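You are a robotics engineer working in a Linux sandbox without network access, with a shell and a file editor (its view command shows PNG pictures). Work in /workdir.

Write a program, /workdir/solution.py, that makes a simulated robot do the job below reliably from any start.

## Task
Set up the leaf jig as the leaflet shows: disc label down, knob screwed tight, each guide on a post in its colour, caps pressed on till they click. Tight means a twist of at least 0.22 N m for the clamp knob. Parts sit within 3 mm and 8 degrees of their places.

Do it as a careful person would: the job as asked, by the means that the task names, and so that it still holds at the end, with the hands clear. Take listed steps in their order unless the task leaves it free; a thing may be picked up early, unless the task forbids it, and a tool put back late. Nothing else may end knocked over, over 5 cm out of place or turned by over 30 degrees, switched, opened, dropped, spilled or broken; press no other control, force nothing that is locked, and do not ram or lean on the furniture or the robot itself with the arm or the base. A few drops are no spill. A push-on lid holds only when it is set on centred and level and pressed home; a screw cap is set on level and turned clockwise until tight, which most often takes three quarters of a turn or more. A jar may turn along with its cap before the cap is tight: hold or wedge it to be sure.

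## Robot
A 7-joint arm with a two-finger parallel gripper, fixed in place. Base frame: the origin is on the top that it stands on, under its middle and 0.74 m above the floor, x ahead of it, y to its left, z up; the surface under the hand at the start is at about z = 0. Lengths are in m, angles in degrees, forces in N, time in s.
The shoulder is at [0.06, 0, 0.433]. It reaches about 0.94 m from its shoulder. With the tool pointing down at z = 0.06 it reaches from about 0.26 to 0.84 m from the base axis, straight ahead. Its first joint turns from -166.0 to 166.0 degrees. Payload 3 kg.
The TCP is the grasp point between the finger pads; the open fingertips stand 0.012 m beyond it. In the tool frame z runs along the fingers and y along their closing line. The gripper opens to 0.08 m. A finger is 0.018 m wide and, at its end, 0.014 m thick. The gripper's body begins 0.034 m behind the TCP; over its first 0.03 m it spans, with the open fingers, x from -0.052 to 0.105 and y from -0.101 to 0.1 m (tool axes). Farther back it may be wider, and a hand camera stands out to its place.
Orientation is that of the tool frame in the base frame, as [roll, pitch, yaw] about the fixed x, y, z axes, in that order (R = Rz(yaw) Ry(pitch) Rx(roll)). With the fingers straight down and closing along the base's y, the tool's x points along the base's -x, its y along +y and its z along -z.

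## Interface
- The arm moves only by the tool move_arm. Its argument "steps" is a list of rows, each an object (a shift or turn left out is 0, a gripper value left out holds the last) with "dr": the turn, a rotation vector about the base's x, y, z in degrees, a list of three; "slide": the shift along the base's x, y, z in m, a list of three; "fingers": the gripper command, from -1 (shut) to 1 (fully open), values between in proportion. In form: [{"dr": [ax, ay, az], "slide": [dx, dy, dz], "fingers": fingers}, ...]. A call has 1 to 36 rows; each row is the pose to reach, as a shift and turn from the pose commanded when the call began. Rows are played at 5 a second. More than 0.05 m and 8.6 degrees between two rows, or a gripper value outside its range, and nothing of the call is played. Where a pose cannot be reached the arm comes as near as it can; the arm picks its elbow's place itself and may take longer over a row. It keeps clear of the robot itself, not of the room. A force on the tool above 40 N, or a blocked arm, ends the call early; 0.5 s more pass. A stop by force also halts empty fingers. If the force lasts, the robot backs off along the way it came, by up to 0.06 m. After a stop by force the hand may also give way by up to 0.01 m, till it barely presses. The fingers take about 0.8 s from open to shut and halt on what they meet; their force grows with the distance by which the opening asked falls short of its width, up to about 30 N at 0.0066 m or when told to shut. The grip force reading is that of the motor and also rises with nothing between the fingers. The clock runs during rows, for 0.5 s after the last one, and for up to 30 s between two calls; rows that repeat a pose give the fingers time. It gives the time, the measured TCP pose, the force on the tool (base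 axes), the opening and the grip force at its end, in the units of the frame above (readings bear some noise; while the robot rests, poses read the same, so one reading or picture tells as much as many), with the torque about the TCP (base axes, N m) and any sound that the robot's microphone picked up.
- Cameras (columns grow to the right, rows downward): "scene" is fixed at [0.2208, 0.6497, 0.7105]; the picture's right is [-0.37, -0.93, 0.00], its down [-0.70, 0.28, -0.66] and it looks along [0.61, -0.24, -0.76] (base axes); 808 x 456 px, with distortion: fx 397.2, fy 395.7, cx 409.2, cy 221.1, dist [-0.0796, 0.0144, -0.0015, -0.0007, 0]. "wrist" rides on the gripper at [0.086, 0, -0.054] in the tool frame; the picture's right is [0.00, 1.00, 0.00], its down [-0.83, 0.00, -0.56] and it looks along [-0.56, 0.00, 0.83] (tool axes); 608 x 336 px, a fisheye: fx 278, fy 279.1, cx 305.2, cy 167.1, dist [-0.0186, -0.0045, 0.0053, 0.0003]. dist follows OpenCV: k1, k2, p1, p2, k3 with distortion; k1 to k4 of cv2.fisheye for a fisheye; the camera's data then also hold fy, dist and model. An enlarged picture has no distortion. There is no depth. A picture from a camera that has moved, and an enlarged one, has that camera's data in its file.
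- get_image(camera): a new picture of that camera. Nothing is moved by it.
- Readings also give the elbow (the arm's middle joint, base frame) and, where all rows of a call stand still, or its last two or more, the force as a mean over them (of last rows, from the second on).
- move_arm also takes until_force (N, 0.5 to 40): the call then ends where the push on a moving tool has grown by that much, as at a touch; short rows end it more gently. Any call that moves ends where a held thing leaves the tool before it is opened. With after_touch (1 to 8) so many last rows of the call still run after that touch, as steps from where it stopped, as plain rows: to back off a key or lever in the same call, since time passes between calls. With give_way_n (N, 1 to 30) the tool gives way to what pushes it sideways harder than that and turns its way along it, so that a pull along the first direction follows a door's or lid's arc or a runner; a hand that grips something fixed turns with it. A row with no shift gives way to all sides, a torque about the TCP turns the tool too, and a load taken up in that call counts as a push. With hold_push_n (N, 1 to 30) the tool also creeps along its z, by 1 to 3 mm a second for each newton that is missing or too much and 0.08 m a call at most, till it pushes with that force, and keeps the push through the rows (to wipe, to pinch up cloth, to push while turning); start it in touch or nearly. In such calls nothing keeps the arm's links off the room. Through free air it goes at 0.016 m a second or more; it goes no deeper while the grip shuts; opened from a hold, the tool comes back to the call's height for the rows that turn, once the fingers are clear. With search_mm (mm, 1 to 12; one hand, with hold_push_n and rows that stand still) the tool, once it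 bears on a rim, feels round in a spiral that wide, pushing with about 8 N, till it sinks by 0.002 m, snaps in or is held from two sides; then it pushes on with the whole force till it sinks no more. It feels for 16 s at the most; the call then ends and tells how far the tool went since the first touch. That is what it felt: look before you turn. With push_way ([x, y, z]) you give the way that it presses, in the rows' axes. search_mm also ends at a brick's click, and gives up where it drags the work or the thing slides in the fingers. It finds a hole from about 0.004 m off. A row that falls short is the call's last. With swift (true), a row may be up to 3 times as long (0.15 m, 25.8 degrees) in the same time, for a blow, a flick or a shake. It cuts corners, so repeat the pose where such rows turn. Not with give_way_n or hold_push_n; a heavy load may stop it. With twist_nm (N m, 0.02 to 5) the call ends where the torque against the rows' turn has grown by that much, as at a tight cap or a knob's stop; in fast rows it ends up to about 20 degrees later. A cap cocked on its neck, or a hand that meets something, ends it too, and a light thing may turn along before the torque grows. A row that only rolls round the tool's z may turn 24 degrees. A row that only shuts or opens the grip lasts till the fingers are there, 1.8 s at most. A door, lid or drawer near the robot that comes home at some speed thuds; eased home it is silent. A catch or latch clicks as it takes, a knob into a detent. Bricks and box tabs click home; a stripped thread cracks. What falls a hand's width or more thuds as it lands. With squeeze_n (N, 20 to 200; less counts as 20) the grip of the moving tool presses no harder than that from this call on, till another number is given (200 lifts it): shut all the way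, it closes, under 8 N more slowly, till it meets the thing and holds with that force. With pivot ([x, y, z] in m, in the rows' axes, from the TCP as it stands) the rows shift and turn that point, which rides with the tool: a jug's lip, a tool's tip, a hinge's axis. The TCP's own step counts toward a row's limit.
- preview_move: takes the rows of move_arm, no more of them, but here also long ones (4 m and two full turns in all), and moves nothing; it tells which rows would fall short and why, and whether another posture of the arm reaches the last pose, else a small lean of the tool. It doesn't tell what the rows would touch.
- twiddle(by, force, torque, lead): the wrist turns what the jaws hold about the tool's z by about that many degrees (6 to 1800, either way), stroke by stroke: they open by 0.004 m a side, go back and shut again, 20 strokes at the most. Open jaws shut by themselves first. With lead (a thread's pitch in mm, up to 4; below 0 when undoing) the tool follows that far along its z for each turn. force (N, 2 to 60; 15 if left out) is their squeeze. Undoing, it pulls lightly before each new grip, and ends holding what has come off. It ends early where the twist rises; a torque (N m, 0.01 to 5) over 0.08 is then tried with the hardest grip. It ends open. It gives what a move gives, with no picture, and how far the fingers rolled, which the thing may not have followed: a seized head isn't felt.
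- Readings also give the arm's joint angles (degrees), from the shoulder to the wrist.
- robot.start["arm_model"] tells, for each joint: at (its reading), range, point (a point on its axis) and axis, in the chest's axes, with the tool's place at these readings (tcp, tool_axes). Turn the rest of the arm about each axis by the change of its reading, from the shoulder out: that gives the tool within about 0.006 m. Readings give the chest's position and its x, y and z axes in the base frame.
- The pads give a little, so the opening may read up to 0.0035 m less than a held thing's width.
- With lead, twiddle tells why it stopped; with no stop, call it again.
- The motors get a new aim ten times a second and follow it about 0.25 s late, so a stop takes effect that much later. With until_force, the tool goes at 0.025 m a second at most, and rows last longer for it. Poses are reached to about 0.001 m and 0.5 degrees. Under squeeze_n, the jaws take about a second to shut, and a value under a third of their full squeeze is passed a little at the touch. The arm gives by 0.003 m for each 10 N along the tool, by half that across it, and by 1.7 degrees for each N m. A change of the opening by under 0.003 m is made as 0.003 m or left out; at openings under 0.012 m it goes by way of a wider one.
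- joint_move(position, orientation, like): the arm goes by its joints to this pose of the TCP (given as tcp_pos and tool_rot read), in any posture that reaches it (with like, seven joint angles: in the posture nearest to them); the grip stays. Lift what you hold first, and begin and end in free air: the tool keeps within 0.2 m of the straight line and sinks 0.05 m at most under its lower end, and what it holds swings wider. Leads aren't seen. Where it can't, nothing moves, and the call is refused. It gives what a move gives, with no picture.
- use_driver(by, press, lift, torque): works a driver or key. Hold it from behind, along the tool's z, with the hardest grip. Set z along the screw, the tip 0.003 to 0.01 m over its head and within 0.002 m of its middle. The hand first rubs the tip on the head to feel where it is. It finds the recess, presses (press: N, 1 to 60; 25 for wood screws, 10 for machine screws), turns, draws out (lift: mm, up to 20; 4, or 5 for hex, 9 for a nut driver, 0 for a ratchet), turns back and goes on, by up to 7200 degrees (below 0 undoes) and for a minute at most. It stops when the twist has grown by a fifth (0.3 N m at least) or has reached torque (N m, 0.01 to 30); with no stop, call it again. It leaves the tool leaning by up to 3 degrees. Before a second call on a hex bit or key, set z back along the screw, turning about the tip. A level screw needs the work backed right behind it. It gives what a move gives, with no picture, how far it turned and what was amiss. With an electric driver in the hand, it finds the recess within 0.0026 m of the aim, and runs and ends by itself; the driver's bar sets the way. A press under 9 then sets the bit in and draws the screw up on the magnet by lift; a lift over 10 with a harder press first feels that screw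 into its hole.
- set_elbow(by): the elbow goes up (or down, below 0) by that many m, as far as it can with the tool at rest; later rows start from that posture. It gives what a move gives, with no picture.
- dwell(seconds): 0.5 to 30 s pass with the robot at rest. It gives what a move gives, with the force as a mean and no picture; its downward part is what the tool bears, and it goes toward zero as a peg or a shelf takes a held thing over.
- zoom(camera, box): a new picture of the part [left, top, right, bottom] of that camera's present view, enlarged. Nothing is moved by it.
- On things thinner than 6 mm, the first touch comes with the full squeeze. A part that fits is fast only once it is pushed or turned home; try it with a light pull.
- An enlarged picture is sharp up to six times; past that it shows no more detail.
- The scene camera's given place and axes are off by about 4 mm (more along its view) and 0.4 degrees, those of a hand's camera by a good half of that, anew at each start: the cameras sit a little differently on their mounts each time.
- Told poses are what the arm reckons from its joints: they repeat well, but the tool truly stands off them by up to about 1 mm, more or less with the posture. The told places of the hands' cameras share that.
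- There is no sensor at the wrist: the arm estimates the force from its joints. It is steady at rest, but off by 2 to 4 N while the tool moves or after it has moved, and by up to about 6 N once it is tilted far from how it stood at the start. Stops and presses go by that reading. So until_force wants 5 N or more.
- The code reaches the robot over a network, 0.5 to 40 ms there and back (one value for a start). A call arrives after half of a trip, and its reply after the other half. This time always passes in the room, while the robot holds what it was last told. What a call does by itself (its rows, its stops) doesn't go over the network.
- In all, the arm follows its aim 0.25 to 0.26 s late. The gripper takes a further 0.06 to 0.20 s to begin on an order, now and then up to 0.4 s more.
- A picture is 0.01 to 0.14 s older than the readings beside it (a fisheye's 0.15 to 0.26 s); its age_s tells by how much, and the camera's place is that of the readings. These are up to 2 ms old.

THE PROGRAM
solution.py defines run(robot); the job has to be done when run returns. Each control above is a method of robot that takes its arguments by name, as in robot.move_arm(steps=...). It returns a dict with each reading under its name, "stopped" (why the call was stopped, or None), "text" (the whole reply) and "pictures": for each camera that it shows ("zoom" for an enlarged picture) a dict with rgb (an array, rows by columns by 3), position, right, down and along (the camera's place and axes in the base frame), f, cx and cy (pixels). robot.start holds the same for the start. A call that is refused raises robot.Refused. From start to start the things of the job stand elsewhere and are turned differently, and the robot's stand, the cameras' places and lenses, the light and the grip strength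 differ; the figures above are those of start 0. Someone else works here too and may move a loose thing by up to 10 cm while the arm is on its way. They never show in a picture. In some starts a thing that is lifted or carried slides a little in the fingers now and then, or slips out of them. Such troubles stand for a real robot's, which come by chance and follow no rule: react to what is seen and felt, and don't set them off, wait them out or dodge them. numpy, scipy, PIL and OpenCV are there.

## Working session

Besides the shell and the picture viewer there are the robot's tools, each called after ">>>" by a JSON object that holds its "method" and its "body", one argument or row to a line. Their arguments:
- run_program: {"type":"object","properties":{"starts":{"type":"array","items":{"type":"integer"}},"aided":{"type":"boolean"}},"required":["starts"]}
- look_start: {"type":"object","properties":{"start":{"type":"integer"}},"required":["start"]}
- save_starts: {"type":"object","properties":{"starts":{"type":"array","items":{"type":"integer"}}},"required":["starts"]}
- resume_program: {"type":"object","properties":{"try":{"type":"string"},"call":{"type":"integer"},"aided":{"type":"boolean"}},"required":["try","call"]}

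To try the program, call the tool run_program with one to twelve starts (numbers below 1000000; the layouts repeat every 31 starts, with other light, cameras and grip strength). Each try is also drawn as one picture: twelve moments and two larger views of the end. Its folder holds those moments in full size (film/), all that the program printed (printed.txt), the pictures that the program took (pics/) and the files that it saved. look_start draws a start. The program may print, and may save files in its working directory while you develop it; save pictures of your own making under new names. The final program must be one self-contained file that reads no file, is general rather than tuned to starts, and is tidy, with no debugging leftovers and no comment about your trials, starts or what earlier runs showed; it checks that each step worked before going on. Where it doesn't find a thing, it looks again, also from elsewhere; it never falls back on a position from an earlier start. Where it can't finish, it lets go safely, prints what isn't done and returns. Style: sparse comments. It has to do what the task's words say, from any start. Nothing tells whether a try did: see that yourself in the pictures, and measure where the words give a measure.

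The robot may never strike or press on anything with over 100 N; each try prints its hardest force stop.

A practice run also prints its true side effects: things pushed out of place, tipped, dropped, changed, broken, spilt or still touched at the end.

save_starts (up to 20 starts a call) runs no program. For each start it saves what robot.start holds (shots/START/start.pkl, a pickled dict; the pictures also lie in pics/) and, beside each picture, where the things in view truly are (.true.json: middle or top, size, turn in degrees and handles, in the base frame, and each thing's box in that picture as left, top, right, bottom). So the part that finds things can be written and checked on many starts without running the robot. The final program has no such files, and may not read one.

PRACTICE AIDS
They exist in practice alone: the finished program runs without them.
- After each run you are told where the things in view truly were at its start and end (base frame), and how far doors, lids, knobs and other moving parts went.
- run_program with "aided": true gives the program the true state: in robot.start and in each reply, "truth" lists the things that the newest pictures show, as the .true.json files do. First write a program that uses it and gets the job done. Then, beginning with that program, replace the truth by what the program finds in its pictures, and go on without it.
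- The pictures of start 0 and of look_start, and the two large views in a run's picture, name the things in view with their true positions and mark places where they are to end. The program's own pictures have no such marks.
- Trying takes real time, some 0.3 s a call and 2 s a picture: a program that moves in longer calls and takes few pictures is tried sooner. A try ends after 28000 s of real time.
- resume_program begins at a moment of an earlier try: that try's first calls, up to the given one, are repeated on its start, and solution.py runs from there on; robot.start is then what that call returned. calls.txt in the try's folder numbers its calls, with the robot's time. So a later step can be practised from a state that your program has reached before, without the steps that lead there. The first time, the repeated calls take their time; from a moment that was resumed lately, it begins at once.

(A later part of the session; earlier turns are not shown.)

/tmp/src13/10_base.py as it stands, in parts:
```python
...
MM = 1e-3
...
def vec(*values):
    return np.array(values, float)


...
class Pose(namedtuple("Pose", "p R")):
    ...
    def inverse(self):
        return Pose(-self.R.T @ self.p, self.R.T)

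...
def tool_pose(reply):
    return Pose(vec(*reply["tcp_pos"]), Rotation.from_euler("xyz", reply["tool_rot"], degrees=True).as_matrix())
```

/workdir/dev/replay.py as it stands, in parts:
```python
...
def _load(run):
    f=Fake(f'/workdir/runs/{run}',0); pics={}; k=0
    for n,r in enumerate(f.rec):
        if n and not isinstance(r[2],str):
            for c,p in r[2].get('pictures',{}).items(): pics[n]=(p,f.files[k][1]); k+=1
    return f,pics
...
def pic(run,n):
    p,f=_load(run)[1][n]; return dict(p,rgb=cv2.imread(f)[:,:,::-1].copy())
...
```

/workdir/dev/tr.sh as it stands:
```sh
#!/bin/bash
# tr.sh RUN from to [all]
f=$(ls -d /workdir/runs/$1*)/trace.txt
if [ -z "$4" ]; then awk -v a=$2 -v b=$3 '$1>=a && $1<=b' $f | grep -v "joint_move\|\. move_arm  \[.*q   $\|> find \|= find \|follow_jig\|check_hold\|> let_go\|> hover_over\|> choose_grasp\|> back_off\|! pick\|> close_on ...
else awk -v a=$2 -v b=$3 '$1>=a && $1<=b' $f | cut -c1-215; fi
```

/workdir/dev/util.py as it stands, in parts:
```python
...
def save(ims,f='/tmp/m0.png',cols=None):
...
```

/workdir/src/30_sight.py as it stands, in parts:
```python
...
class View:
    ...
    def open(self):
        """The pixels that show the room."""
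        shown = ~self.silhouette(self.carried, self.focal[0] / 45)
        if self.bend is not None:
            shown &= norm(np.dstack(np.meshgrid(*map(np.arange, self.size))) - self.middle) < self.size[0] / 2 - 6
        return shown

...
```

>>> {"method": "run_program", "body": {
  "starts": [0,1,2,4,6,10,11,12,15,23,24,25],
  "aided": true
}}

```text
start 0: the program ran to its end; ended at 1478 s after 1032 calls; force stops 0; side effects: none; picture: runs/018_start0/film.png
truly, at the start (base frame, m): leaf jig base middle [0.52, 0.145, 0.029], turned -135.0 degrees; recordable disc middle [0.722, 0.246, 0.071], turned 45.0 degrees; red arc guide middle [0.747, 0.402, 0.014], turned -46.0 degrees; blue arc guide middle [0.59, 0.273, 0.019], turned -99.0 degrees; red arc guide middle [0.422, 0.031, 0.019], turned -132.0 degrees; blue arc guide middle [0.325, -0.032, 0.019], turned 144.0 degrees; black post cap middle [0.779, 0.353, 0.007], turned -5.0 degrees; black post cap middle [0.64, 0.216, 0.019], turned -135.0 degrees; black post cap middle [0.541, -0.033, 0.009], turned -137.0 degrees; black post cap middle [0.402, -0.133, 0.009], turned -138.0 degrees; clamp knob middle [0.438, -0.069, 0.029], turned 9.0 degrees; leaf jig leaflet middle [0.688, -0.052, 0.133], turned -143.0 degrees; jig knob board middle [0.375, -0.014, 0.006], turned -135.0 degrees; orange club t-shirt middle [0.214, -0.265, 0.039], its own corners (two of the hem, then the upper outer ends) [[0.135, -0.208, 0.006], [0.186, -0.283, 0.006], [0.221, -0.362, 0.005], [0.246, -0.182, 0.005]], the middle of its top edge [0.31, -0.309, 0.015], 21% lying open; shirt basket middle [0.212, -0.269, 0.033], turned -135.0 degrees
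truly, at the end (base frame, m): leaf jig base middle [0.518, 0.144, 0.029], turned -135.0 degrees; recordable disc middle [0.519, 0.144, 0.037], turned 45.0 degrees; red arc guide middle [0.519, 0.201, 0.044], turned 91.0 degrees; blue arc guide middle [0.579, 0.145, 0.044], turned 0.0 degrees; red arc guide middle [0.519, 0.088, 0.044], turned -90.0 degrees; blue arc guide middle [0.458, 0.144, 0.044], turned -180.0 degrees; black post cap middle [0.441, 0.144, 0.058], turned -34.0 degrees; black post cap middle [0.595, 0.145, 0.058], turned -144.0 degrees; black post cap middle [0.519, 0.067, 0.058], turned -46.0 degrees; black post cap middle [0.518, 0.221, 0.058], turned 142.0 degrees; clamp knob middle [0.518, 0.144, 0.054], turned 27.0 degrees; jig knob board middle [0.375, -0.014, 0.006], turned -135.0 degrees; leaf jig leaflet middle [0.689, -0.052, 0.133], turned -143.0 degrees; jig disc board middle [0.679, 0.29, 0.016], turned -135.0 degrees
Trying again: no cap was found
The leaf jig is set up.
calls 1032 wall 1501 cpu 112

start 1: the program ran to its end; ended at 1193 s after 810 calls; force stops 0; side effects: none; picture: runs/018_start1/film.png
truly, at the start (base frame, m): leaf jig base middle [0.265, 0.42, 0.029], turned -90.0 degrees; recordable disc middle [0.336, 0.635, 0.071], turned 90.0 degrees; red arc guide middle [0.182, 0.692, 0.019], turned -33.0 degrees; blue arc guide middle [0.179, 0.578, 0.017], turned -56.0 degrees; red arc guide middle [0.249, 0.271, 0.019], turned -153.0 degrees; blue arc guide middle [0.232, 0.157, 0.019], turned -180.0 degrees; black post cap middle [0.342, 0.751, 0.007], turned 162.0 degrees; black post cap middle [0.328, 0.548, 0.019], turned 150.0 degrees; black post cap middle [0.383, 0.245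, 0.009], turned -88.0 degrees; black post cap middle [0.376, 0.217, 0.007], turned 146.0 degrees; clamp knob middle [0.335, 0.167, 0.029], turned -99.0 degrees; leaf jig leaflet middle [0.518, 0.439, 0.133], turned -94.0 degrees; jig knob board middle [0.275, 0.205, 0.006], turned -90.0 degrees
truly, at the end (base frame, m): leaf jig base middle [0.265, 0.419, 0.029], turned -90.0 degrees; recordable disc middle [0.265, 0.418, 0.037], turned 91.0 degrees; red arc guide middle [0.305, 0.379, 0.044], turned -46.0 degrees; blue arc guide middle [0.222, 0.376, 0.044], turned -136.0 degrees; red arc guide middle [0.225, 0.458, 0.044], turned 135.0 degrees; blue arc guide middle [0.308, 0.461, 0.044], turned 45.0 degrees; black post cap middle [0.211, 0.473, 0.058], turned 109.0 degrees; black post cap middle [0.21, 0.365, 0.058], turned 144.0 degrees; black post cap middle [0.32, 0.472, 0.058], turned 168.0 degrees; black post cap middle [0.319, 0.364, 0.058], turned -151.0 degrees; clamp knob middle [0.265, 0.419, 0.054], turned -75.0 degrees; jig disc board middle [0.274, 0.635, 0.016], turned -90.0 degrees; leaf jig leaflet middle [0.518, 0.439, 0.133], turned -94.0 degrees; jig knob board middle [0.275, 0.205, 0.006], turned -90.0 degrees
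Trying again: the arm didn't get there (stopped in row 4: the held thing left the tool; the commanded pose is now the measured one)
Trying again: the cap is no longer where it was
Trying again: the cap is no longer where it was
The leaf jig is set up.
calls 810 wall 1265 cpu 95

start 2: the program ran to its end; ended at 359 s after 251 calls; force stops 0; side effects: none; picture: runs/018_start2/film.png
truly, at the start (base frame, m): leaf jig base middle [0.265, 0.47, 0.029], turned -90.0 degrees; recordable disc middle [0.337, 0.685, 0.071], turned 90.0 degrees; red arc guide middle [0.198, 0.791, 0.019], turned 144.0 degrees; blue arc guide middle [0.261, 0.636, 0.019], turned 176.0 degrees; red arc guide middle [0.229, 0.312, 0.019], turned 27.0 degrees; blue arc guide middle [0.232, 0.207, 0.019], turned -180.0 degrees; black post cap middle [0.291, 0.725, 0.019], turned 151.0 degrees; black post cap middle [0.339, 0.78, 0.019], turned 76.0 degrees; black post cap middle [0.329, 0.229, 0.019], turned -35.0 degrees; black post cap middle [0.363, 0.193, 0.019], turned -83.0 degrees; clamp knob middle [0.366, 0.09, 0.017], turned -146.0 degrees; leaf jig leaflet middle [0.54, 0.47, 0.133], turned -88.0 degrees; jig knob board middle [0.275, 0.255, 0.006], turned -90.0 degrees
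truly, at the end (base frame, m): leaf jig base middle [0.265, 0.47, 0.029], turned -90.0 degrees; recordable disc middle [0.265, 0.47, 0.037], turned 91.0 degrees; red arc guide middle [0.198, 0.791, 0.019], turned 144.0 degrees; blue arc guide middle [0.261, 0.636, 0.019], turned 176.0 degrees; red arc guide middle [0.229, 0.312, 0.019], turned 27.0 degrees; blue arc guide middle [0.232, 0.207, 0.019], turned -180.0 degrees; black post cap middle [0.339, 0.78, 0.019], turned 76.0 degrees; black post cap middle [0.329, 0.229, 0.019], turned -35.0 degrees; black post cap middle [0.363, 0.193, 0.019], turned -83.0 degrees; clamp knob middle [0.412, 0.106, 0.017], turned 179.0 degrees; orange club t-shirt middle [0.339, -0.037, 0.039], its own corners (two of the hem, then the upper outer ends) [[0.242, -0.053, 0.007], [0.331, -0.07, 0.006], [0.412, -0.102, 0.005], [0.303, 0.044, 0.005]], the middle of its top edge [0.438, -0.001, 0.015], 21% lying open; shirt basket middle [0.34, -0.042, 0.033], turned -90.0 degrees; jig knob board middle [0.275, 0.255, 0.006], turned -90.0 degrees; leaf jig leaflet middle [0.54, 0.47, 0.133], turned -88.0 degrees
on.py", line 1382, in get_bearings
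    views = room.survey()
  File "solution.py", line 1791, in w
    try: r = fn(*a, **k)
             ~~^^^^^^^^^
  File "solution.py", line 1069, in survey
    arm.eye.balance(views)
    ~~~~~~~~~~~~~~~^^^^^^^
  File "solution.py", line 408, in balance
    hues = np.vstack([chroma(view.smooth).reshape(-1, 2) for view in views])
    return _nx.concatenate(arrs, 0, dtype=dtype, casting=casting)
           ~~~~~~~~~~~~~~~^^^^^^^^^^^^^^^^^^^^^^^^^^^^^^^^^^^^^^^
ValueError: need at least one array to concatenate

calls 251 wall 391 cpu 43

start 4: the program ran to its end; ended at 942 s after 609 calls; force stops 0; side effects: none; picture: runs/018_start4/film.png
truly, at the start (base frame, m): leaf jig base middle [0.265, 0.47, 0.029], turned -90.0 degrees; recordable disc middle [0.336, 0.685, 0.071], turned 90.0 degrees; red arc guide middle [0.2, 0.788, 0.019], turned -23.0 degrees; blue arc guide middle [0.191, 0.603, 0.019], turned 60.0 degrees; red arc guide middle [0.225, 0.34, 0.019], turned -3.0 degrees; blue arc guide middle [0.232, 0.207, 0.019], turned -180.0 degrees; black post cap middle [0.327, 0.775, 0.019], turned 30.0 degrees; black post cap middle [0.308, 0.69, 0.019], turned -176.0 degrees; black post cap middle [0.362, 0.255, 0.019], turned -32.0 degrees; black post cap middle [0.32, 0.325, 0.019], turned 170.0 degrees; clamp knob middle [0.401, 0.168, 0.017], turned -92.0 degrees; leaf jig leaflet middle [0.539, 0.467, 0.133], turned -85.0 degrees; jig knob board middle [0.275, 0.255, 0.006], turned -90.0 degrees; orange club t-shirt middle [0.339, -0.036, 0.039], its own corners (two of the hem, then the upper outer ends) [[0.242, -0.051, 0.006], [0.331, -0.069, 0.006], [0.412, -0.1, 0.005], [0.303, 0.045, 0.005]], the middle of its top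 edge [0.438, 0.001, 0.015], 21% lying open; shirt basket middle [0.34, -0.04, 0.033], turned -90.0 degrees
truly, at the end (base frame, m): leaf jig base middle [0.265, 0.47, 0.029], turned -90.0 degrees; recordable disc middle [0.265, 0.469, 0.037], turned 89.0 degrees; red arc guide middle [0.225, 0.51, 0.044], turned 135.0 degrees; blue arc guide middle [0.308, 0.511, 0.044], turned 45.0 degrees; red arc guide middle [0.305, 0.43, 0.044], turned -45.0 degrees; blue arc guide middle [0.223, 0.427, 0.044], turned -135.0 degrees; black post cap middle [0.32, 0.524, 0.058], turned 88.0 degrees; black post cap middle [0.319, 0.415, 0.058], turned -53.0 degrees; black post cap middle [0.211, 0.524, 0.058], turned -7.0 degrees; black post cap middle [0.21, 0.415, 0.058], turned -120.0 degrees; clamp knob middle [0.265, 0.47, 0.054], turned 169.0 degrees; leaf jig leaflet middle [0.539, 0.467, 0.133], turned -85.0 degrees; jig disc board middle [0.275, 0.685, 0.016], turned -90.0 degrees; jig knob board middle [0.275, 0.255, 0.006], turned -90.0 degrees
Trying again: the cap is no longer where it was
The leaf jig is set up.
calls 609 wall 1138 cpu 68

start 6: the program ran to its end; ended at 1177 s after 772 calls; force stops 1, the hardest at 40 N; side effects: none; picture: runs/018_start6/film.png
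truly, at the start (base frame, m): leaf jig base middle [0.265, 0.47, 0.029], turned -90.0 degrees; recordable disc middle [0.334, 0.683, 0.071], turned 91.0 degrees; red arc guide middle [0.231, 0.728, 0.019], turned -179.0 degrees; blue arc guide middle [0.171, 0.638, 0.016], turned -92.0 degrees; red arc guide middle [0.197, 0.328, 0.019], turned -101.0 degrees; blue arc guide middle [0.232, 0.207, 0.019], turned -180.0 degrees; black post cap middle [0.265, 0.8, 0.007], turned 56.0 degrees; black post cap middle [0.347, 0.599, 0.019], turned 119.0 degrees; black post cap middle [0.351, 0.135, 0.009], turned 9.0 degrees; black post cap middle [0.347, 0.242, 0.019], turned -134.0 degrees; clamp knob middle [0.297, 0.179, 0.029], turned -2.0 degrees; jig knob board middle [0.275, 0.255, 0.006], turned -90.0 degrees; leaf jig leaflet middle [0.523, 0.567, 0.133], turned -94.0 degrees; orange club t-shirt middle [0.339, -0.036, 0.039], its own corners (two of the hem, then the upper outer ends) [[0.242, -0.051, 0.006], [0.331, -0.069, 0.006], [0.412, -0.1, 0.005], [0.303, 0.045, 0.005]], the middle of its top edge [0.438, 0.001, 0.015], 21% lying open
truly, at the end (base frame, m): leaf jig base middle [0.265, 0.468, 0.029], turned -90.0 degrees; recordable disc middle [0.265, 0.468, 0.037], turned 89.0 degrees; red arc guide middle [0.225, 0.509, 0.044], turned 135.0 degrees; blue arc guide middle [0.307, 0.511, 0.044], turned 45.0 degrees; red arc guide middle [0.305, 0.429, 0.044], turned -45.0 degrees; blue arc guide middle [0.222, 0.426, 0.044], turned -135.0 degrees; black post cap middle [0.319, 0.414, 0.058], turned -114.0 degrees; black post cap middle [0.21, 0.523, 0.058], turned -26.0 degrees; black post cap middle [0.319, 0.523, 0.058], turned 23.0 degrees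; black post cap middle [0.21, 0.414, 0.058], turned -62.0 degrees; clamp knob middle [0.265, 0.468, 0.054], turned -6.0 degrees; jig disc board middle [0.272, 0.681, 0.016], turned -89.0 degrees; leaf jig leaflet middle [0.523, 0.567, 0.133], turned -94.0 degrees; jig knob board middle [0.275, 0.255, 0.006], turned -90.0 degrees
Trying again: the knob is no longer where it was
Trying again: the arm didn't get there (stopped in row 4: the held thing left the tool; the commanded pose is now the measured one)
Trying again: the arm didn't get there (the held thing left the tool; the commanded pose is now the measured one)
The leaf jig is set up.
calls 772 wall 1283 cpu 83

start 10: the program ran to its end; ended at 1141 s after 765 calls; force stops 0; side effects: none; picture: runs/018_start10/film.png
truly, at the start (base frame, m): leaf jig base middle [0.265, 0.47, 0.029], turned -90.0 degrees; recordable disc middle [0.341, 0.671, 0.071], turned 89.0 degrees; red arc guide middle [0.198, 0.749, 0.019], turned 124.0 degrees; blue arc guide middle [0.236, 0.625, 0.019], turned 179.0 degrees; red arc guide middle [0.235, 0.303, 0.019], turned -180.0 degrees; blue arc guide middle [0.232, 0.207, 0.019], turned -180.0 degrees; black post cap middle [0.306, 0.657, 0.019], turned 19.0 degrees; black post cap middle [0.304, 0.616, 0.019], turned 175.0 degrees; black post cap middle [0.375, 0.404, 0.007], turned -137.0 degrees; black post cap middle [0.376, 0.209, 0.007], turned -77.0 degrees; clamp knob middle [0.399, 0.266, 0.017], turned -92.0 degrees; jig knob board middle [0.275, 0.255, 0.006], turned -90.0 degrees
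truly, at the end (base frame, m): leaf jig base middle [0.266, 0.468, 0.029], turned -89.0 degrees; recordable disc middle [0.266, 0.468, 0.037], turned 88.0 degrees; red arc guide middle [0.306, 0.429, 0.044], turned -44.0 degrees; blue arc guide middle [0.224, 0.425, 0.044], turned -134.0 degrees; red arc guide middle [0.225, 0.507, 0.044], turned 136.0 degrees; blue arc guide middle [0.307, 0.512, 0.044], turned 46.0 degrees; black post cap middle [0.21, 0.521, 0.058], turned 4.0 degrees; black post cap middle [0.212, 0.413, 0.058], turned -117.0 degrees; black post cap middle [0.319, 0.524, 0.058], turned -51.0 degrees; black post cap middle [0.321, 0.415, 0.058], turned 96.0 degrees; clamp knob middle [0.266, 0.468, 0.054], turned -179.0 degrees; leaf jig leaflet middle [0.521, 0.527, 0.133], turned -90.0 degrees; jig disc board middle [0.28, 0.672, 0.016], turned -91.0 degrees; jig knob board middle [0.275, 0.255, 0.006], turned -90.0 degrees
Trying again: the cap is no longer where it was
The leaf jig is set up.
calls 765 wall 1284 cpu 85

start 11: the program ran to its end; ended at 1165 s after 979 calls; force stops 0; side effects: none; picture: runs/018_start11/film.png
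truly, at the start (base frame, m): leaf jig base middle [0.265, 0.52, 0.029], turned -90.0 degrees; recordable disc middle [0.337, 0.735, 0.071], turned 90.0 degrees; red arc guide middle [0.181, 0.79, 0.017], turned 103.0 degrees; blue arc guide middle [0.17, 0.67, 0.015], turned 78.0 degrees; red arc guide middle [0.204, 0.393, 0.019], turned -78.0 degrees; blue arc guide middle [0.232, 0.257, 0.019], turned -180.0 degrees; black post cap middle [0.257, 0.734, 0.019], turned 20.0 degrees; black post cap middle [0.283, 0.684, 0.019], turned -58.0 degrees; black post cap middle [0.302, 0.402, 0.019], turned -6.0 degrees; black post cap middle [0.263, 0.187, 0.007], turned -17.0 degrees; clamp knob middle [0.34, 0.28, 0.029], turned 92.0 degrees; jig knob board middle [0.275, 0.305, 0.006], turned -90.0 degrees; leaf jig leaflet middle [0.541, 0.582, 0.133], turned -93.0 degrees; jig disc board middle [0.275, 0.735, 0.016], turned -90.0 degrees; orange club t-shirt middle [0.339, 0.014, 0.039], its own corners (two of the hem, then the upper outer ends) [[0.242, -0.002, 0.006], [0.331, -0.019, 0.006], [0.412, -0.05, 0.005], [0.303, 0.095, 0.005]], the middle of its top edge [0.438, 0.051, 0.015], 21% lying open; shirt basket middle [0.34, 0.01, 0.033], turned -90.0 degrees
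truly, at the end (base frame, m): leaf jig base middle [0.265, 0.52, 0.029], turned -90.0 degrees; recordable disc middle [0.38, 0.525, 0.008], turned -104.0 degrees; red arc guide middle [0.18, 0.79, 0.017], turned 103.0 degrees; blue arc guide middle [0.17, 0.67, 0.015], turned 78.0 degrees; red arc guide middle [0.204, 0.393, 0.019], turned -78.0 degrees; blue arc guide middle [0.232, 0.257, 0.019], turned -180.0 degrees; black post cap middle [0.257, 0.734, 0.019], turned 20.0 degrees; black post cap middle [0.283, 0.684, 0.019], turned -58.0 degrees; black post cap middle [0.302, 0.402, 0.019], turned -6.0 degrees; clamp knob middle [0.34, 0.28, 0.029], turned 92.0 degrees; jig knob board middle [0.275, 0.305, 0.006], turned -90.0 degrees; jig disc board middle [0.275, 0.735, 0.016], turned -90.0 degrees; leaf jig leaflet middle [0.557, 0.58, 0.133], turned -91.0 degrees
Trying again: the disc didn't go over the spindle
Trying again: the disc wasn't found in its rack
Trying again: the arm didn't get there (the held thing left the tool; the commanded pose is now the measured one)
Trying again: the disc wasn't found in its rack
Trying again: the disc wasn't found in its rack
Trying again: the disc wasn't found in its rack
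Trying again: the disc wasn't found in its rack
Trying again: the disc wasn't found in its rack
Trying again: the disc wasn't found in its rack
Trying again: the disc wasn't found in its rack
Trying again: the disc wasn't found in its rack
Trying again: the disc wasn't found in its rack
Trying again: the disc wasn't found in its rack
^^^^^^
SystemError: dev abort

calls 979 wall 1291 cpu 165

start 12: the program ran to its end; ended at 1320 s after 920 calls; force stops 0; side effects: none; picture: runs/018_start12/film.png
truly, at the start (base frame, m): leaf jig base middle [0.555, 0.18, 0.029], turned -135.0 degrees; recordable disc middle [0.758, 0.281, 0.071], turned 45.0 degrees; red arc guide middle [0.712, 0.447, 0.019], turned 28.0 degrees; blue arc guide middle [0.59, 0.333, 0.018], turned -153.0 degrees; red arc guide middle [0.416, 0.083, 0.019], turned 135.0 degrees; blue arc guide middle [0.346, 0.018, 0.019], turned 135.0 degrees; black post cap middle [0.782, 0.425, 0.007], turned 55.0 degrees; black post cap middle [0.719, 0.296, 0.019], turned 79.0 degrees; black post cap middle [0.44, -0.023, 0.019], turned -132.0 degrees; black post cap middle [0.468, 0.149, 0.007], turned -143.0 degrees; clamp knob middle [0.319, -0.087, 0.017], turned -46.0 degrees; jig knob board middle [0.41, 0.021, 0.006], turned -135.0 degrees; leaf jig leaflet middle [0.76, 0.045, 0.133], turned -128.0 degrees; jig disc board middle [0.714, 0.325, 0.016], turned -135.0 degrees
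truly, at the end (base frame, m): leaf jig base middle [0.554, 0.18, 0.029], turned -135.0 degrees; recordable disc middle [0.554, 0.179, 0.037], turned 44.0 degrees; red arc guide middle [0.554, 0.123, 0.044], turned -90.0 degrees; blue arc guide middle [0.614, 0.179, 0.044], turned 0.0 degrees; red arc guide middle [0.555, 0.236, 0.044], turned 90.0 degrees; blue arc guide middle [0.494, 0.18, 0.044], turned -179.0 degrees; black post cap middle [0.631, 0.179, 0.058], turned -125.0 degrees; black post cap middle [0.555, 0.257, 0.058], turned 48.0 degrees; black post cap middle [0.477, 0.18, 0.058], turned -72.0 degrees; black post cap middle [0.553, 0.103, 0.058], turned 172.0 degrees; clamp knob middle [0.554, 0.18, 0.054], turned -79.0 degrees; jig knob board middle [0.41, 0.021, 0.006], turned -135.0 degrees; leaf jig leaflet middle [0.76, 0.045, 0.133], turned -128.0 degrees; jig disc board middle [0.714, 0.325, 0.016], turned -135.0 degrees
Trying again: no knob was found
Trying again: the cap is no longer where it was
The leaf jig is set up.
calls 920 wall 1434 cpu 103

start 15: the program ran to its end; ended at 576 s after 327 calls; force stops 0; side effects: none; picture: runs/018_start15/film.png
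truly, at the start (base frame, m): leaf jig base middle [0.314, 0.35, 0.029], turned -89.0 degrees; recordable disc middle [0.335, 0.586, 0.071], turned 91.0 degrees; red arc guide middle [0.233, 0.706, 0.014], turned 43.0 degrees; blue arc guide middle [0.232, 0.536, 0.019], turned -179.0 degrees; red arc guide middle [0.235, 0.203, 0.019], turned -180.0 degrees; blue arc guide middle [0.232, 0.107, 0.019], turned -180.0 degrees; black post cap middle [0.331, 0.73, 0.007], turned -123.0 degrees; black post cap middle [0.293, 0.488, 0.019], turned -159.0 degrees; black post cap middle [0.335, 0.183, 0.019], turned -104.0 degrees; black post cap middle [0.375, 0.232, 0.007], turned 55.0 degrees; clamp knob middle [0.359, 0.069, 0.029], turned 63.0 degrees; leaf jig leaflet middle [0.523, 0.329, 0.133], turned -84.0 degrees; jig knob board middle [0.275, 0.155, 0.006], turned -90.0 degrees; jig disc board middle [0.274, 0.585, 0.016], turned -89.0 degrees
truly, at the end (base frame, m): leaf jig base middle [0.313, 0.35, 0.029], turned -89.0 degrees; recordable disc middle [0.314, 0.35, 0.037], turned 80.0 degrees; red arc guide middle [0.221, 0.702, 0.015], turned 29.0 degrees; blue arc guide middle [0.231, 0.536, 0.019], turned -179.0 degrees; red arc guide middle [0.273, 0.389, 0.044], turned 136.0 degrees; blue arc guide middle [0.272, 0.307, 0.044], turned -134.0 degrees; black post cap middle [0.331, 0.73, 0.007], turned -123.0 degrees; black post cap middle [0.293, 0.488, 0.019], turned -159.0 degrees; black post cap middle [0.335, 0.183, 0.019], turned -104.0 degrees; black post cap middle [0.375, 0.232, 0.007], turned 55.0 degrees; clamp knob middle [0.313, 0.35, 0.054], turned 88.0 degrees; jig disc board middle [0.273, 0.585, 0.016], turned -89.0 degrees; mug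 middle [0.52, 0.9, 0.048], turned 130.0 degrees
Trying again: the knob is no longer where it was
Trying again: the arm didn't get there (stopped in row 3: the held thing left the tool; the commanded pose is now the measured one)

  File "solution.py", line 1461, in pick
    pose, views = self.find(kind)
                  ~~~~~~~~~^^^^^^
  File "solution.py", line 1791, in w
    try: r = fn(*a, **k)
             ~~^^^^^^^^^
  File "solution.py", line 1411, in find
    while (lead := room.best_lead(kind)) is not None:
                   ~~~~~~~~~~~~~~^^^^^^
  File "solution.py", line 1791, in w
    try: r = fn(*a, **k)
             ~~^^^^^^^^^
  File "solution.py", line 1108, in best_lead
    votes[(name == kind.name) & (norm(flat(places - place)) < 0.025)] *= 0.1
numpy._core._exceptions._UFuncOutputCastingError: Cannot cast ufunc 'multiply' output from dtype('float64') to dtype('int64') with casting rule 'same_kind'

calls 327 wall 644 cpu 37

start 23: the program ran to its end; ended at 928 s after 593 calls; force stops 0; side effects: none; picture: runs/018_start23/film.png
truly, at the start (base frame, m): leaf jig base middle [0.491, 0.192, 0.029], turned -49.0 degrees; recordable disc middle [0.722, 0.246, 0.071], turned 45.0 degrees; red arc guide middle [0.775, 0.429, 0.007], turned 135.0 degrees; blue arc guide middle [0.614, 0.286, 0.019], turned 135.0 degrees; red arc guide middle [0.396, 0.05, 0.019], turned -3.0 degrees; blue arc guide middle [0.311, -0.029, 0.019], turned -178.0 degrees; black post cap middle [0.708, 0.288, 0.019], turned 6.0 degrees; black post cap middle [0.652, 0.197, 0.019], turned 108.0 degrees; black post cap middle [0.518, 0.011, 0.007], turned -170.0 degrees; black post cap middle [0.356, -0.14, 0.019], turned -76.0 degrees;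 clamp knob middle [0.436, -0.064, 0.029], turned -4.0 degrees; jig disc board middle [0.679, 0.29, 0.016], turned -135.0 degrees
truly, at the end (base frame, m): leaf jig base middle [0.491, 0.192, 0.029], turned -49.0 degrees; recordable disc middle [0.491, 0.191, 0.037], turned 41.0 degrees; red arc guide middle [0.547, 0.188, 0.044], turned -3.0 degrees; blue arc guide middle [0.495, 0.252, 0.044], turned 87.0 degrees; red arc guide middle [0.434, 0.196, 0.044], turned 176.0 degrees; blue arc guide middle [0.487, 0.132, 0.044], turned -94.0 degrees; black post cap middle [0.486, 0.115, 0.058], turned 107.0 degrees; black post cap middle [0.568, 0.187, 0.058], turned 119.0 degrees; black post cap middle [0.414, 0.197, 0.058], turned -160.0 degrees; black post cap middle [0.496, 0.269, 0.058], turned -11.0 degrees; clamp knob middle [0.491, 0.192, 0.054], turned 30.0 degrees; jig knob board middle [0.375, -0.014, 0.006], turned -135.0 degrees; jig disc board middle [0.679, 0.29, 0.016], turned -135.0 degrees; leaf jig leaflet middle [0.73, -0.047, 0.133], turned -139.0 degrees
The leaf jig is set up.
calls 593 wall 1023 cpu 58

start 24: the program ran to its end; ended at 922 s after 593 calls; force stops 0; side effects: none; picture: runs/018_start24/film.png
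truly, at the start (base frame, m): leaf jig base middle [0.265, 0.47, 0.029], turned -90.0 degrees; recordable disc middle [0.336, 0.685, 0.071], turned 90.0 degrees; red arc guide middle [0.243, 0.786, 0.019], turned -29.0 degrees; blue arc guide middle [0.232, 0.637, 0.019], turned -180.0 degrees; red arc guide middle [0.229, 0.312, 0.019], turned 1.0 degrees; blue arc guide middle [0.233, 0.215, 0.019], turned 178.0 degrees; black post cap middle [0.175, 0.623, 0.007], turned -176.0 degrees; black post cap middle [0.347, 0.588, 0.019], turned -2.0 degrees; black post cap middle [0.329, 0.145, 0.007], turned 34.0 degrees; black post cap middle [0.353, 0.199, 0.019], turned -67.0 degrees; clamp knob middle [0.399, 0.257, 0.018], turned -94.0 degrees; jig knob board middle [0.278, 0.261, 0.006], turned -92.0 degrees; leaf jig leaflet middle [0.524, 0.549, 0.133], turned -79.0 degrees; orange club t-shirt middle [0.339, -0.036, 0.039], its own corners (two of the hem, then the upper outer ends) [[0.242, -0.051, 0.006], [0.331, -0.069, 0.006], [0.412, -0.1, 0.005], [0.303, 0.045, 0.005]], the middle of its top edge [0.438, 0.001, 0.015], 21% lying open; shirt basket middle [0.34, -0.04, 0.033], turned -90.0 degrees
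truly, at the end (base frame, m): leaf jig base middle [0.265, 0.469, 0.029], turned -90.0 degrees; recordable disc middle [0.265, 0.469, 0.037], turned 89.0 degrees; red arc guide middle [0.305, 0.43, 0.044], turned -45.0 degrees; blue arc guide middle [0.223, 0.427, 0.044], turned -135.0 degrees; red arc guide middle [0.224, 0.509, 0.044], turned 135.0 degrees; blue arc guide middle [0.307, 0.512, 0.044], turned 45.0 degrees; black post cap middle [0.21, 0.524, 0.058], turned 164.0 degrees; black post cap middle [0.319, 0.524, 0.058], turned 175.0 degrees; black post cap middle [0.21, 0.415, 0.058], turned 150.0 degrees; black post cap middle [0.319, 0.415, 0.058], turned -41.0 degrees; clamp knob middle [0.265, 0.469, 0.054], turned 23.0 degrees; leaf jig leaflet middle [0.524, 0.549, 0.133], turned -79.0 degrees; jig disc board middle [0.275, 0.685, 0.016], turned -90.0 degrees; jig knob board middle [0.278, 0.261, 0.006], turned -92.0 degrees
The leaf jig is set up.
calls 593 wall 1073 cpu 61

start 25: the program ran to its end; ended at 1080 s after 725 calls; force stops 0; side effects: none; picture: runs/018_start25/film.png
truly, at the start (base frame, m): leaf jig base middle [0.52, 0.145, 0.029], turned -135.0 degrees; recordable disc middle [0.722, 0.247, 0.071], turned 47.0 degrees; red arc guide middle [0.679, 0.342, 0.019], turned -134.0 degrees; blue arc guide middle [0.612, 0.282, 0.019], turned 137.0 degrees; red arc guide middle [0.374, 0.079, 0.019], turned 88.0 degrees; blue arc guide middle [0.31, -0.027, 0.019], turned -93.0 degrees; black post cap middle [0.574, 0.36, 0.01], turned 34.0 degrees; black post cap middle [0.641, 0.213, 0.019], turned -133.0 degrees; black post cap middle [0.481, -0.036, 0.019], turned 53.0 degrees; black post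 cap middle [0.407, -0.101, 0.019], turned 120.0 degrees; clamp knob middle [0.336, -0.128, 0.029], turned 107.0 degrees
truly, at the end (base frame, m): leaf jig base middle [0.519, 0.145, 0.029], turned -135.0 degrees; recordable disc middle [0.519, 0.145, 0.037], turned 44.0 degrees; red arc guide middle [0.519, 0.089, 0.044], turned -90.0 degrees; blue arc guide middle [0.459, 0.145, 0.044], turned -180.0 degrees; red arc guide middle [0.519, 0.202, 0.044], turned 90.0 degrees; blue arc guide middle [0.579, 0.145, 0.044], turned 0.0 degrees; black post cap middle [0.596, 0.146, 0.058], turned 51.0 degrees; black post cap middle [0.519, 0.222, 0.058], turned 86.0 degrees; black post cap middle [0.442, 0.145, 0.058], turned 83.0 degrees; black post cap middle [0.519, 0.068, 0.058], turned -137.0 degrees; clamp knob middle [0.519, 0.145, 0.054], turned 167.0 degrees; jig disc board middle [0.676, 0.289, 0.016], turned -133.0 degrees; leaf jig leaflet middle [0.628, -0.09, 0.133], turned -131.0 degrees; jig knob board middle [0.37, -0.016, 0.006], turned -140.0 degrees
Trying again: the jig or the part keeps moving
The leaf jig is set up.
calls 725 wall 1208 cpu 76
```

```bash
cd /workdir/dev && ./tr.sh 018_start11 92 125 all | cut -c1-200 | head -60
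```

```text
  92  . joint_move  [267.7 634.7 230.6] F [-3.7 -1.1  0.8] w 0.0005 40.4 q [ 82  41  -3  91 -38  64  17]  
  93  . joint_move  [218.8 519.9 180.2] F [-5.2 -3.1  1.1] w 0.0005 40.2 q [ 96  32  -8 123 -75  59  60]  
  94  . move_arm  [219.1 519.7 134.2] F [-4.9 -3.   0.9] w 0.0005 39.7 q   
  96     fit Fit(<[264.6 519.9   0.2] tilt 0.0@94 x@134.8> s=1.00 sup=226) moved [-0.3  0.1 -0. ] [ 0.  -0.   0.1]
  96  = follow_jig 0.0004 0.1s
  96  > check_disc_hold
  98  = check_disc_hold 0.0009 0.0s
  99  . move_arm  [218.3 519.7  99.6] F [-4.5 -3.5  0.2] w 0.0005 40.3 q   
 100  . move_arm {'until_force': 7} [217.4 520.5  76.5] F [-6.1 -3.   5.9] w 0.0002 39.9 q   
 100  > check_disc_hold
 102  = check_disc_hold 0.0035 0.0s
 102 ! place_disc Trouble("the disc didn't go over the spindle")
 102 > back_off
 104  . move_arm  [218.1 520.1 119.2] F [-4.9 -2.4  2.3] w 0.0002 40.3 q   
 104 > get_bearings
 104  > survey
 105   . move_arm  [218.4 519.8 340.3] F [-5.7 -3.3  0.6] w 0.0002 40.3 q   
 106   . joint_move  [514.4 128.4 329. ] F [-0.6 -1.2  0.3] w 0.0002 40.1 q [ 42   0 -15 136 -42  58  -9]  
 107   . joint_move  [ 392.9 -271.4  339.5] F [-0.2  0.2  0.2] w 0.0002 39.6 q [-35 -11  -1 145 -15  51 -61]  
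 110   . joint_move  [478.6 -97.5 339.9] F [-1.6 -2.8  0.6] w 0.0002 39.7 q [-10 -10   0 144 -15  51 -62]  
 113   . joint_move  [479.1  95.9 340.1] F [-1.  -1.  -0.7] w 0.0002 40.0 q [ 16 -10   0 144 -15  51 -62]  
 116   . joint_move  [395.3 269.1 340.3] F [-0.9 -1.3 -0.6] w 0.0002 40.0 q [ 41 -10   1 144 -14  51 -62]  
 119   . joint_move  [242.8 388.8 340.2] F [-0.4 -1.9 -0.4] w 0.0002 40.1 q [ 65 -11   3 145 -14  51 -62]  
 122   . joint_move  [ 53.6 429.7 339.8] F [ 0.  -2.7  1.5] w 0.0002 39.9 q [ 91 -11   3 145 -14  51 -62]  
 125   . joint_move  [ 53.7 427.4 337.1] F [-0.6 -2.5  0.3] w 0.0002 40.2 q [ 84 -11   7 145   2  51  -1]  
```

```bash
cd /workdir/dev && head -c 900 ../runs/018_start2/printed.txt; ./tr.sh 018_start2 128 251 | grep -v "  fit \|best_lead\|examine\|plan_\|> plan" | head -50
```

```text
on.py", line 1382, in get_bearings
    views = room.survey()
  File "solution.py", line 1791, in w
    try: r = fn(*a, **k)
             ~~^^^^^^^^^
  File "solution.py", line 1069, in survey
    arm.eye.balance(views)
    ~~~~~~~~~~~~~~~^^^^^^^
  File "solution.py", line 408, in balance
    hues = np.vstack([chroma(view.smooth).reshape(-1, 2) for view in views])
    return _nx.concatenate(arrs, 0, dtype=dtype, casting=casting)
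           ~~~~~~~~~~~~~~~^^^^^^^^^^^^^^^^^^^^^^^^^^^^^^^^^^^^^^^
ValueError: need at least one array to concatenate

calls 251 wall 391 cpu 43
 132   = recognise Fit(<[ 336.3 -128.1   13.8] tilt 0.1@-169 x@-95.8> s=0.78 sup=224) 1.4s
 132     truth clamp knob [ 0.2 -0.1  1.3] 0
 132  = plan [Grasp(<[ 336.2 -128.1   42.6] tilt 179.9@11 x@54.2> open 49 inhand <[-0.   0.  28.8] tilt 180.0@90 x@150.0> cost 0.00),[-27.  24.   4. 166.   8. -11.  95.]] 1.6s
 140   . move_arm {'until_force': 7} [ 336.7 -127.8   42.3] F [-1.2 -1.5 -1. ] w 0.0489 0.1 q   
 144    held <[-1.2  0.  30.6] tilt 178.0@179 x@149.8>
 144 > lower [knob screwed tight]
 149     held <[-1.2 -0.  30.7] tilt 178.0@180 x@150.1>
 149  = hover_over [knob screwed tight,<[518.4 147.   68.2] tilt 178.0@-60 x@119.7>] 0.3s
 151  . move_arm {'until_force': 7} [518.7 146.1  73.7] F [ 0.5 -0.2 -0.4] w 0.0342 43.8 q  stopped in row 6: the force on the tool changed by as much as was asked; the commanded pose now lies on the ro 
 152  > tighten
 155   . twiddle {'by': 720, 'lead': 1, 'torque': 0.3} [519.2 145.4  71.6] F [-0.1 -1.2 -0.3] w 0.0525 0.0 q   {'fingers rolled': 720.0}
 158   . twiddle {'by': 720, 'lead': 1, 'torque': 0.3} [519.4 145.3  69.5] F [ 0.4 -1.1 -0.3] w 0.0525 0.1 q   {'fingers rolled': 720.0}
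 161   . twiddle {'by': 720, 'lead': 1, 'torque': 0.3} [519.  145.5  67.5] F [ 0.6 -0.6 -0.7] w 0.0525 0.1 q   {'fingers rolled': 720.0}
 164   . twiddle {'by': 720, 'lead': 1, 'torque': 0.3} [519.4 144.4  67.3] F [ 0.5 -0.6 -1.2] w 0.0525 0.0 q  the twist at the wrist rose to the torque asked for {'fingers rolled': 1.0}
 166 > finish
 166  > height_over knob screwed tight
 173  = height_over -0.0010 0.5s
 173 > pick red guide
 189   = recognise Fit(<[664.6 327.9  12.1] tilt 0.4@-108 x@45.9> s=0.97 sup=407) 1.0s
 189     truth red arc guide [-0.2  0.4 -0.4] 0
 189  = plan [Grasp(<[664.6 327.8  26.4] tilt 179.6@72 x@-134.1> open 36 inhand <[ 0.  -0.  14.3] tilt 180.0@-91 x@180.0> cost 0.00),[ 28.  56.   0.  88.   0.  35. -18.]] 0.4s
 197   . move_arm {'until_force': 7} [665.2 327.9  26.5] F [ 0.4 -0.9  1.3] w 0.0354 0.1 q   
 201    held <[ 0.8  0.1 13.6] tilt 179.5@146 x@-179.9>
 201 > lower [red guide on red post 1,red guide on red post 2]
 206     held <[ 0.6  0.  13.7] tilt 179.6@145 x@-179.9>
 206  = hover_over [red guide on red post 2,<[518.9  68.8  51.3] tilt 179.6@124 x@-90.3>] 0.3s
 208  . move_arm {'until_force': 7} [519.6  68.8  52.1] F [-1.1 -1.1  6.4] w 0.0213 44.3 q   
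 211 > finish
 211  > height_over red guide on red post 2
 218  = height_over 0.0003 0.6s
 218 > pick red guide
 236   = recognise Fit(<[374.5  99.   12.4] tilt 0.2@99 x@-92.3> s=1.00 sup=441) 0.8s
 236     truth red arc guide [-0.3 -0.3 -0.1] 0
 236  = plan [Grasp(<[374.5  99.1  26.7] tilt 179.8@-81 x@87.7> open 36 inhand <[ 0.   0.  14.3] tilt 180.0@-92 x@-180.0> cost 0.00),[ 16.  29.   6. 160.  19.  -9.  95.]] 0.4s
 244   . move_arm {'until_force': 7} [374.5  99.3  26.8] F [-0.4 -1.5 -0.3] w 0.0357 0.1 q   
 248    held <[ 0.3  0.1 13.9] tilt 179.7@169 x@-179.8>
 248 > lower [red guide on red post 1]awk: warning: command line argument `/workdir/runs/018_start2' is a directory: skipped
awk: warning: command line argument `/workdir/runs/018_start23' is a directory: skipped
awk: warning: command line argument `/workdir/runs/018_start24' is a directory: skipped
```

```bash
cd /workdir/dev && sed -i 's#f=$(ls -d /workdir/runs/$1\*)/trace.txt#f=/workdir/runs/$1/trace.txt#' tr.sh && ./tr.sh 018_start2 128 251 | grep -v "  fit \|best_lead\|examine\|plan_\|> plan" | head -40; python3 - <<'E'
exec(open('replay.py').read())
rn='018_start11'; f,pics=_load(rn)
save([np.clip(pic(rn,n)['rgb']*1.4,0,255).astype(np.uint8) for n in (98,102)]+[pic(rn,96)['rgb']])
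for n in (96,98,102):
    t=[t for t in f.rec[n][2]['truth'] if t['name']=='recordable disc']
    print(n,t and (tool_pose(f.rec[n-1][2]).inverse@vec(*t[0]['centre']))/MM, t)
E
grep -h "= check_disc_hold\|until_force': 7} \[.*w 0.000" ../runs/01[78]_start*/trace.txt | grep -v "z" | awk '/check_disc/{printf "%s ",$4; next} {print ""; printf "%s ", $0}' | cut -c 30-150 | head -30
```

```text
 138   = recognise Fit(<[365.5  89.9  32.5] tilt 180.0@45 x@145.8> s=0.88 sup=356) 1.0s
 138     truth clamp knob [-0.4 -0.1 -1. ] 180
 138  = plan [Drag(<[365.6 104.1  47.4] tilt 144.0@-90 x@-90.0> by [53.6 45.   0. ] cost 4.22),[ 41.  25. -12. 150. -49.  35. -13.]] 2.4s
 144  > drag Drag(<[365.4 104.2  47.5] tilt 144.0@-90 x@-90.0> by [53.6 45.   0. ] cost 4.22)
 146   . move_arm {'until_force': 20} [365.1 104.4  48. ] F [ 0.3 -1.5 12. ] w 0.0 26.4 q   
 147   . move_arm {'until_force': 15} [419.6 149.   41.8] F [ 1.6 -2.2  1.4] w 0.0 26.8 q   
 148 > pick knob
 152   = recognise Fit(None s=0.00 sup=0) 0.0s
 170   = recognise Fit(<[371.8  84.6  32.3] tilt 179.8@42 x@-144.5> s=0.83 sup=303) 1.4s
 170     truth clamp knob [-0.1 -0.3 -1.2] 180
 170  = plan [Drag(<[375.6  98.4  47.3] tilt 144.0@-105 x@75.0> by [ 6.9 39.4  0. ] cost 4.54),[  27.   26.   -1.  146.  -41.   41. -190.]] 2.3s
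 178  > drag Drag(<[375.6  97.8  47.3] tilt 144.0@-105 x@75.0> by [ 6.9 39.4  0. ] cost 4.54)
 180   . move_arm {'until_force': 20} [375.8  98.1  48.2] F [-0.3 -1.  11.4] w 0.0 27.0 q   
 181   . move_arm {'until_force': 15} [382.7 136.9  41.7] F [ 1.4 -2.3 -0.2] w 0.0 26.7 q   
 182 > pick knob
 188   = recognise Fit(None s=0.00 sup=0) 0.0s
 208   = recognise Fit(<[368.9  78.5  32.5] tilt 179.7@82 x@-35.4> s=0.89 sup=387) 1.2s
 208     truth clamp knob [-4.1 -6.4 -1. ] 178
 208  = plan [Drag(<[376.3  91.4  47.3] tilt 135.0@-120 x@-120.0> by [53.6 45.   0. ] cost 5.89),[ 32.  31.  -5. 138. -25.  53. -10.]] 1.3s
 214  > drag Drag(<[376.2  91.7  47.4] tilt 135.0@-120 x@-120.0> by [53.6 45.   0. ] cost 5.89)
 216   . move_arm {'until_force': 20} [376.5  91.8  47.9] F [-0.2 -2.  11.5] w 0.0 26.6 q   
 217   . move_arm {'until_force': 15} [429.3 136.6  41.8] F [ 1.1 -1.8 -0.5] w 0.0 26.5 q   
 218 > pick knob
 223   = recognise Fit(None s=0.00 sup=0) 0.0s
 241   = recognise Fit(<[371.5  82.1  32.6] tilt 179.2@65 x@105.3> s=0.88 sup=371) 1.2s
 241     truth clamp knob [ 2.6  3.3 -0.9] 180
 241  = plan [Drag(<[368.2  95.3  47.5] tilt 153.0@-75 x@105.0> by [53.6 45.   0. ] cost 5.49),[ 89.  40. -41. 159.  32.   7.  94.]] 2.0s
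 246  > drag Drag(<[368.5  94.6  47.5] tilt 153.0@-75 x@105.0> by [53.6 45.   0. ] cost 5.49)
 248   . move_arm {'until_force': 20} [368.7  95.1  48. ] F [ 0.7 -0.9 11.4] w 0.0 27.1 q   
 249   . move_arm {'until_force': 15} [422.  139.   42.3] F [ 1.2 -1.  -0.3] w 0.0 26.6 q   
 250 > pick knob
 250   > get_bearings
 250    > survey
 251    ! survey ValueError('need at least one array to concatenate')
 251   ! get_bearings ValueError('need at least one array to concatenate')
 251  ! find ValueError('need at least one array to concatenate')
 251 Traceback (most recent call last):
96 [-0.5 -0.3 55.1] [{'name': 'recordable disc', 'centre': [0.267, 0.52, 0.107], 'size': [0.118, 0.118, 0.001], 'yaw': 90.0, 'tilt': 30, 'foot_top_z': [0.076, 0.137]}]
98 [-0.5 -0.4 55. ] [{'name': 'recordable disc', 'centre': [0.267, 0.52, 0.107], 'size': [0.118, 0.118, 0.001], 'yaw': 90.0, 'tilt': 30, 'foot_top_z': [0.076, 0.137]}]
102 [-0.6 -1.2 59. ] [{'name': 'recordable disc', 'centre': [0.269, 0.521, 0.048], 'size': [0.118, 0.118, 0.001], 'yaw': 90.0, 'tilt': 29, 'foot_top_z': [0.019, 0.077]}]

e': 7} [212.1 519.5  79.1] F [-4.6 -2.8  2.7] w 0.0002 40.7 q    0.0003 0.0004 
e': 7} [219.6 419.7  74.4] F [-1.2 -1.7  1.2] w 0.0007 25.8 q    0.0000 0.0001 
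e': 7} [484.  200.1  75.1] F [0.1 1.2 2. ] w 0.0005 39.1 q    0.0000 0.0009 
e': 7} [219.3 369.7  74.9] F [ 1.  -0.1  5.1] w 0.0006 29.1 q    0.0003 0.0076 
e': 7} [481.8 180.5  78.2] F [-1.4 -4.2  2.5] w 0.0003 29.0 q    0.0003 0.0006 
e': 7} [504.9 245.6  74.3] F [-1.9 -3.2  1.1] w 0.0003 36.6 q    0.0000 0.0004 
e': 7} [219.8 368.8  74.8] F [1.5 1.2 4.2] w 0.0006 29.7 q    0.0000 0.0001 
e': 7} [219.  420.   74.8] F [-0.5  2.7  0.9] w 0.0007 32.9 q    0.0003 0.0001 
e': 7} [486.3 177.6  74.5] F [ 1.  -0.1  2.3] w 0.0005 41.5 q    0.0000 0.0001 
e': 7} [461.6 225.4  75. ] F [-0.4 -1.6 -1.7] w 0.0008 25.8 q    0.0000 0.0004 
e': 7} [487.3 176.7  74.6] F [ 2.7 -0.7  1.7] w 0.0006 37.8 q    0.0000 0.0011 
e': 7} [486.2 177.9  76.2] F [-0.7 -0.4  2.9] w 0.0006 39.2 q    0.0000 0.0004 
e': 7} [487.7 177.3  74.9] F [2.9 1.4 1.1] w 0.0006 30.0 q    0.0000 0.0084 
e': 7} [213.6 418.8  78.8] F [-0.8  1.7  0.6] w 0.0007 24.4 q    0.0003 0.0006 
e': 7} [219.8 469.   75.2] F [2.8 0.6 1. ] w 0.0005 38.1 q    0.0000 0.0009 
e': 7} [217.4 520.5  76.5] F [-6.1 -3.   5.9] w 0.0002 39.9 q    0.0035 0.0004 
e': 7} [523.  211.9  74.9] F [ 0.3 -0.4  4.7] w 0.0007 24.9 q    0.0000 0.0001 
e': 7} [269.9 356.3  74.2] F [-1.7 -1.5  0.8] w 0.0008 27.9 q    0.0008 0.0009 
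e': 7} [219.2 469.8  74.9] F [ 1.3 -0.5  2.7] w 0.0006 36.9 q    0.0000 0.0001 
e': 7} [461.3 225.3  74.6] F [ 0.1 -2.1 -1.4] w 0.0008 26.0 q    0.0000 0.0004 
e': 7} [219.  469.4  74.8] F [-1.1  0.5 -0.6] w 0.0006 35.3 q    0.0000 0.0001 
e': 7} [488.3 177.8  74.5] F [ 0.4  0.9 -4.7] w 0.0006 44.3 q    0.0000 0.0009 
e': 7} [218.5 469.3  74.5] F [-1.6 -1.   0.7] w 0.0004 36.4 q    0.0000 0.0004 
e': 7} [220.1 470.4  74.6] F [-0.7  2.9 -0.8] w 0.0008 40.3 q    0.0000 
```

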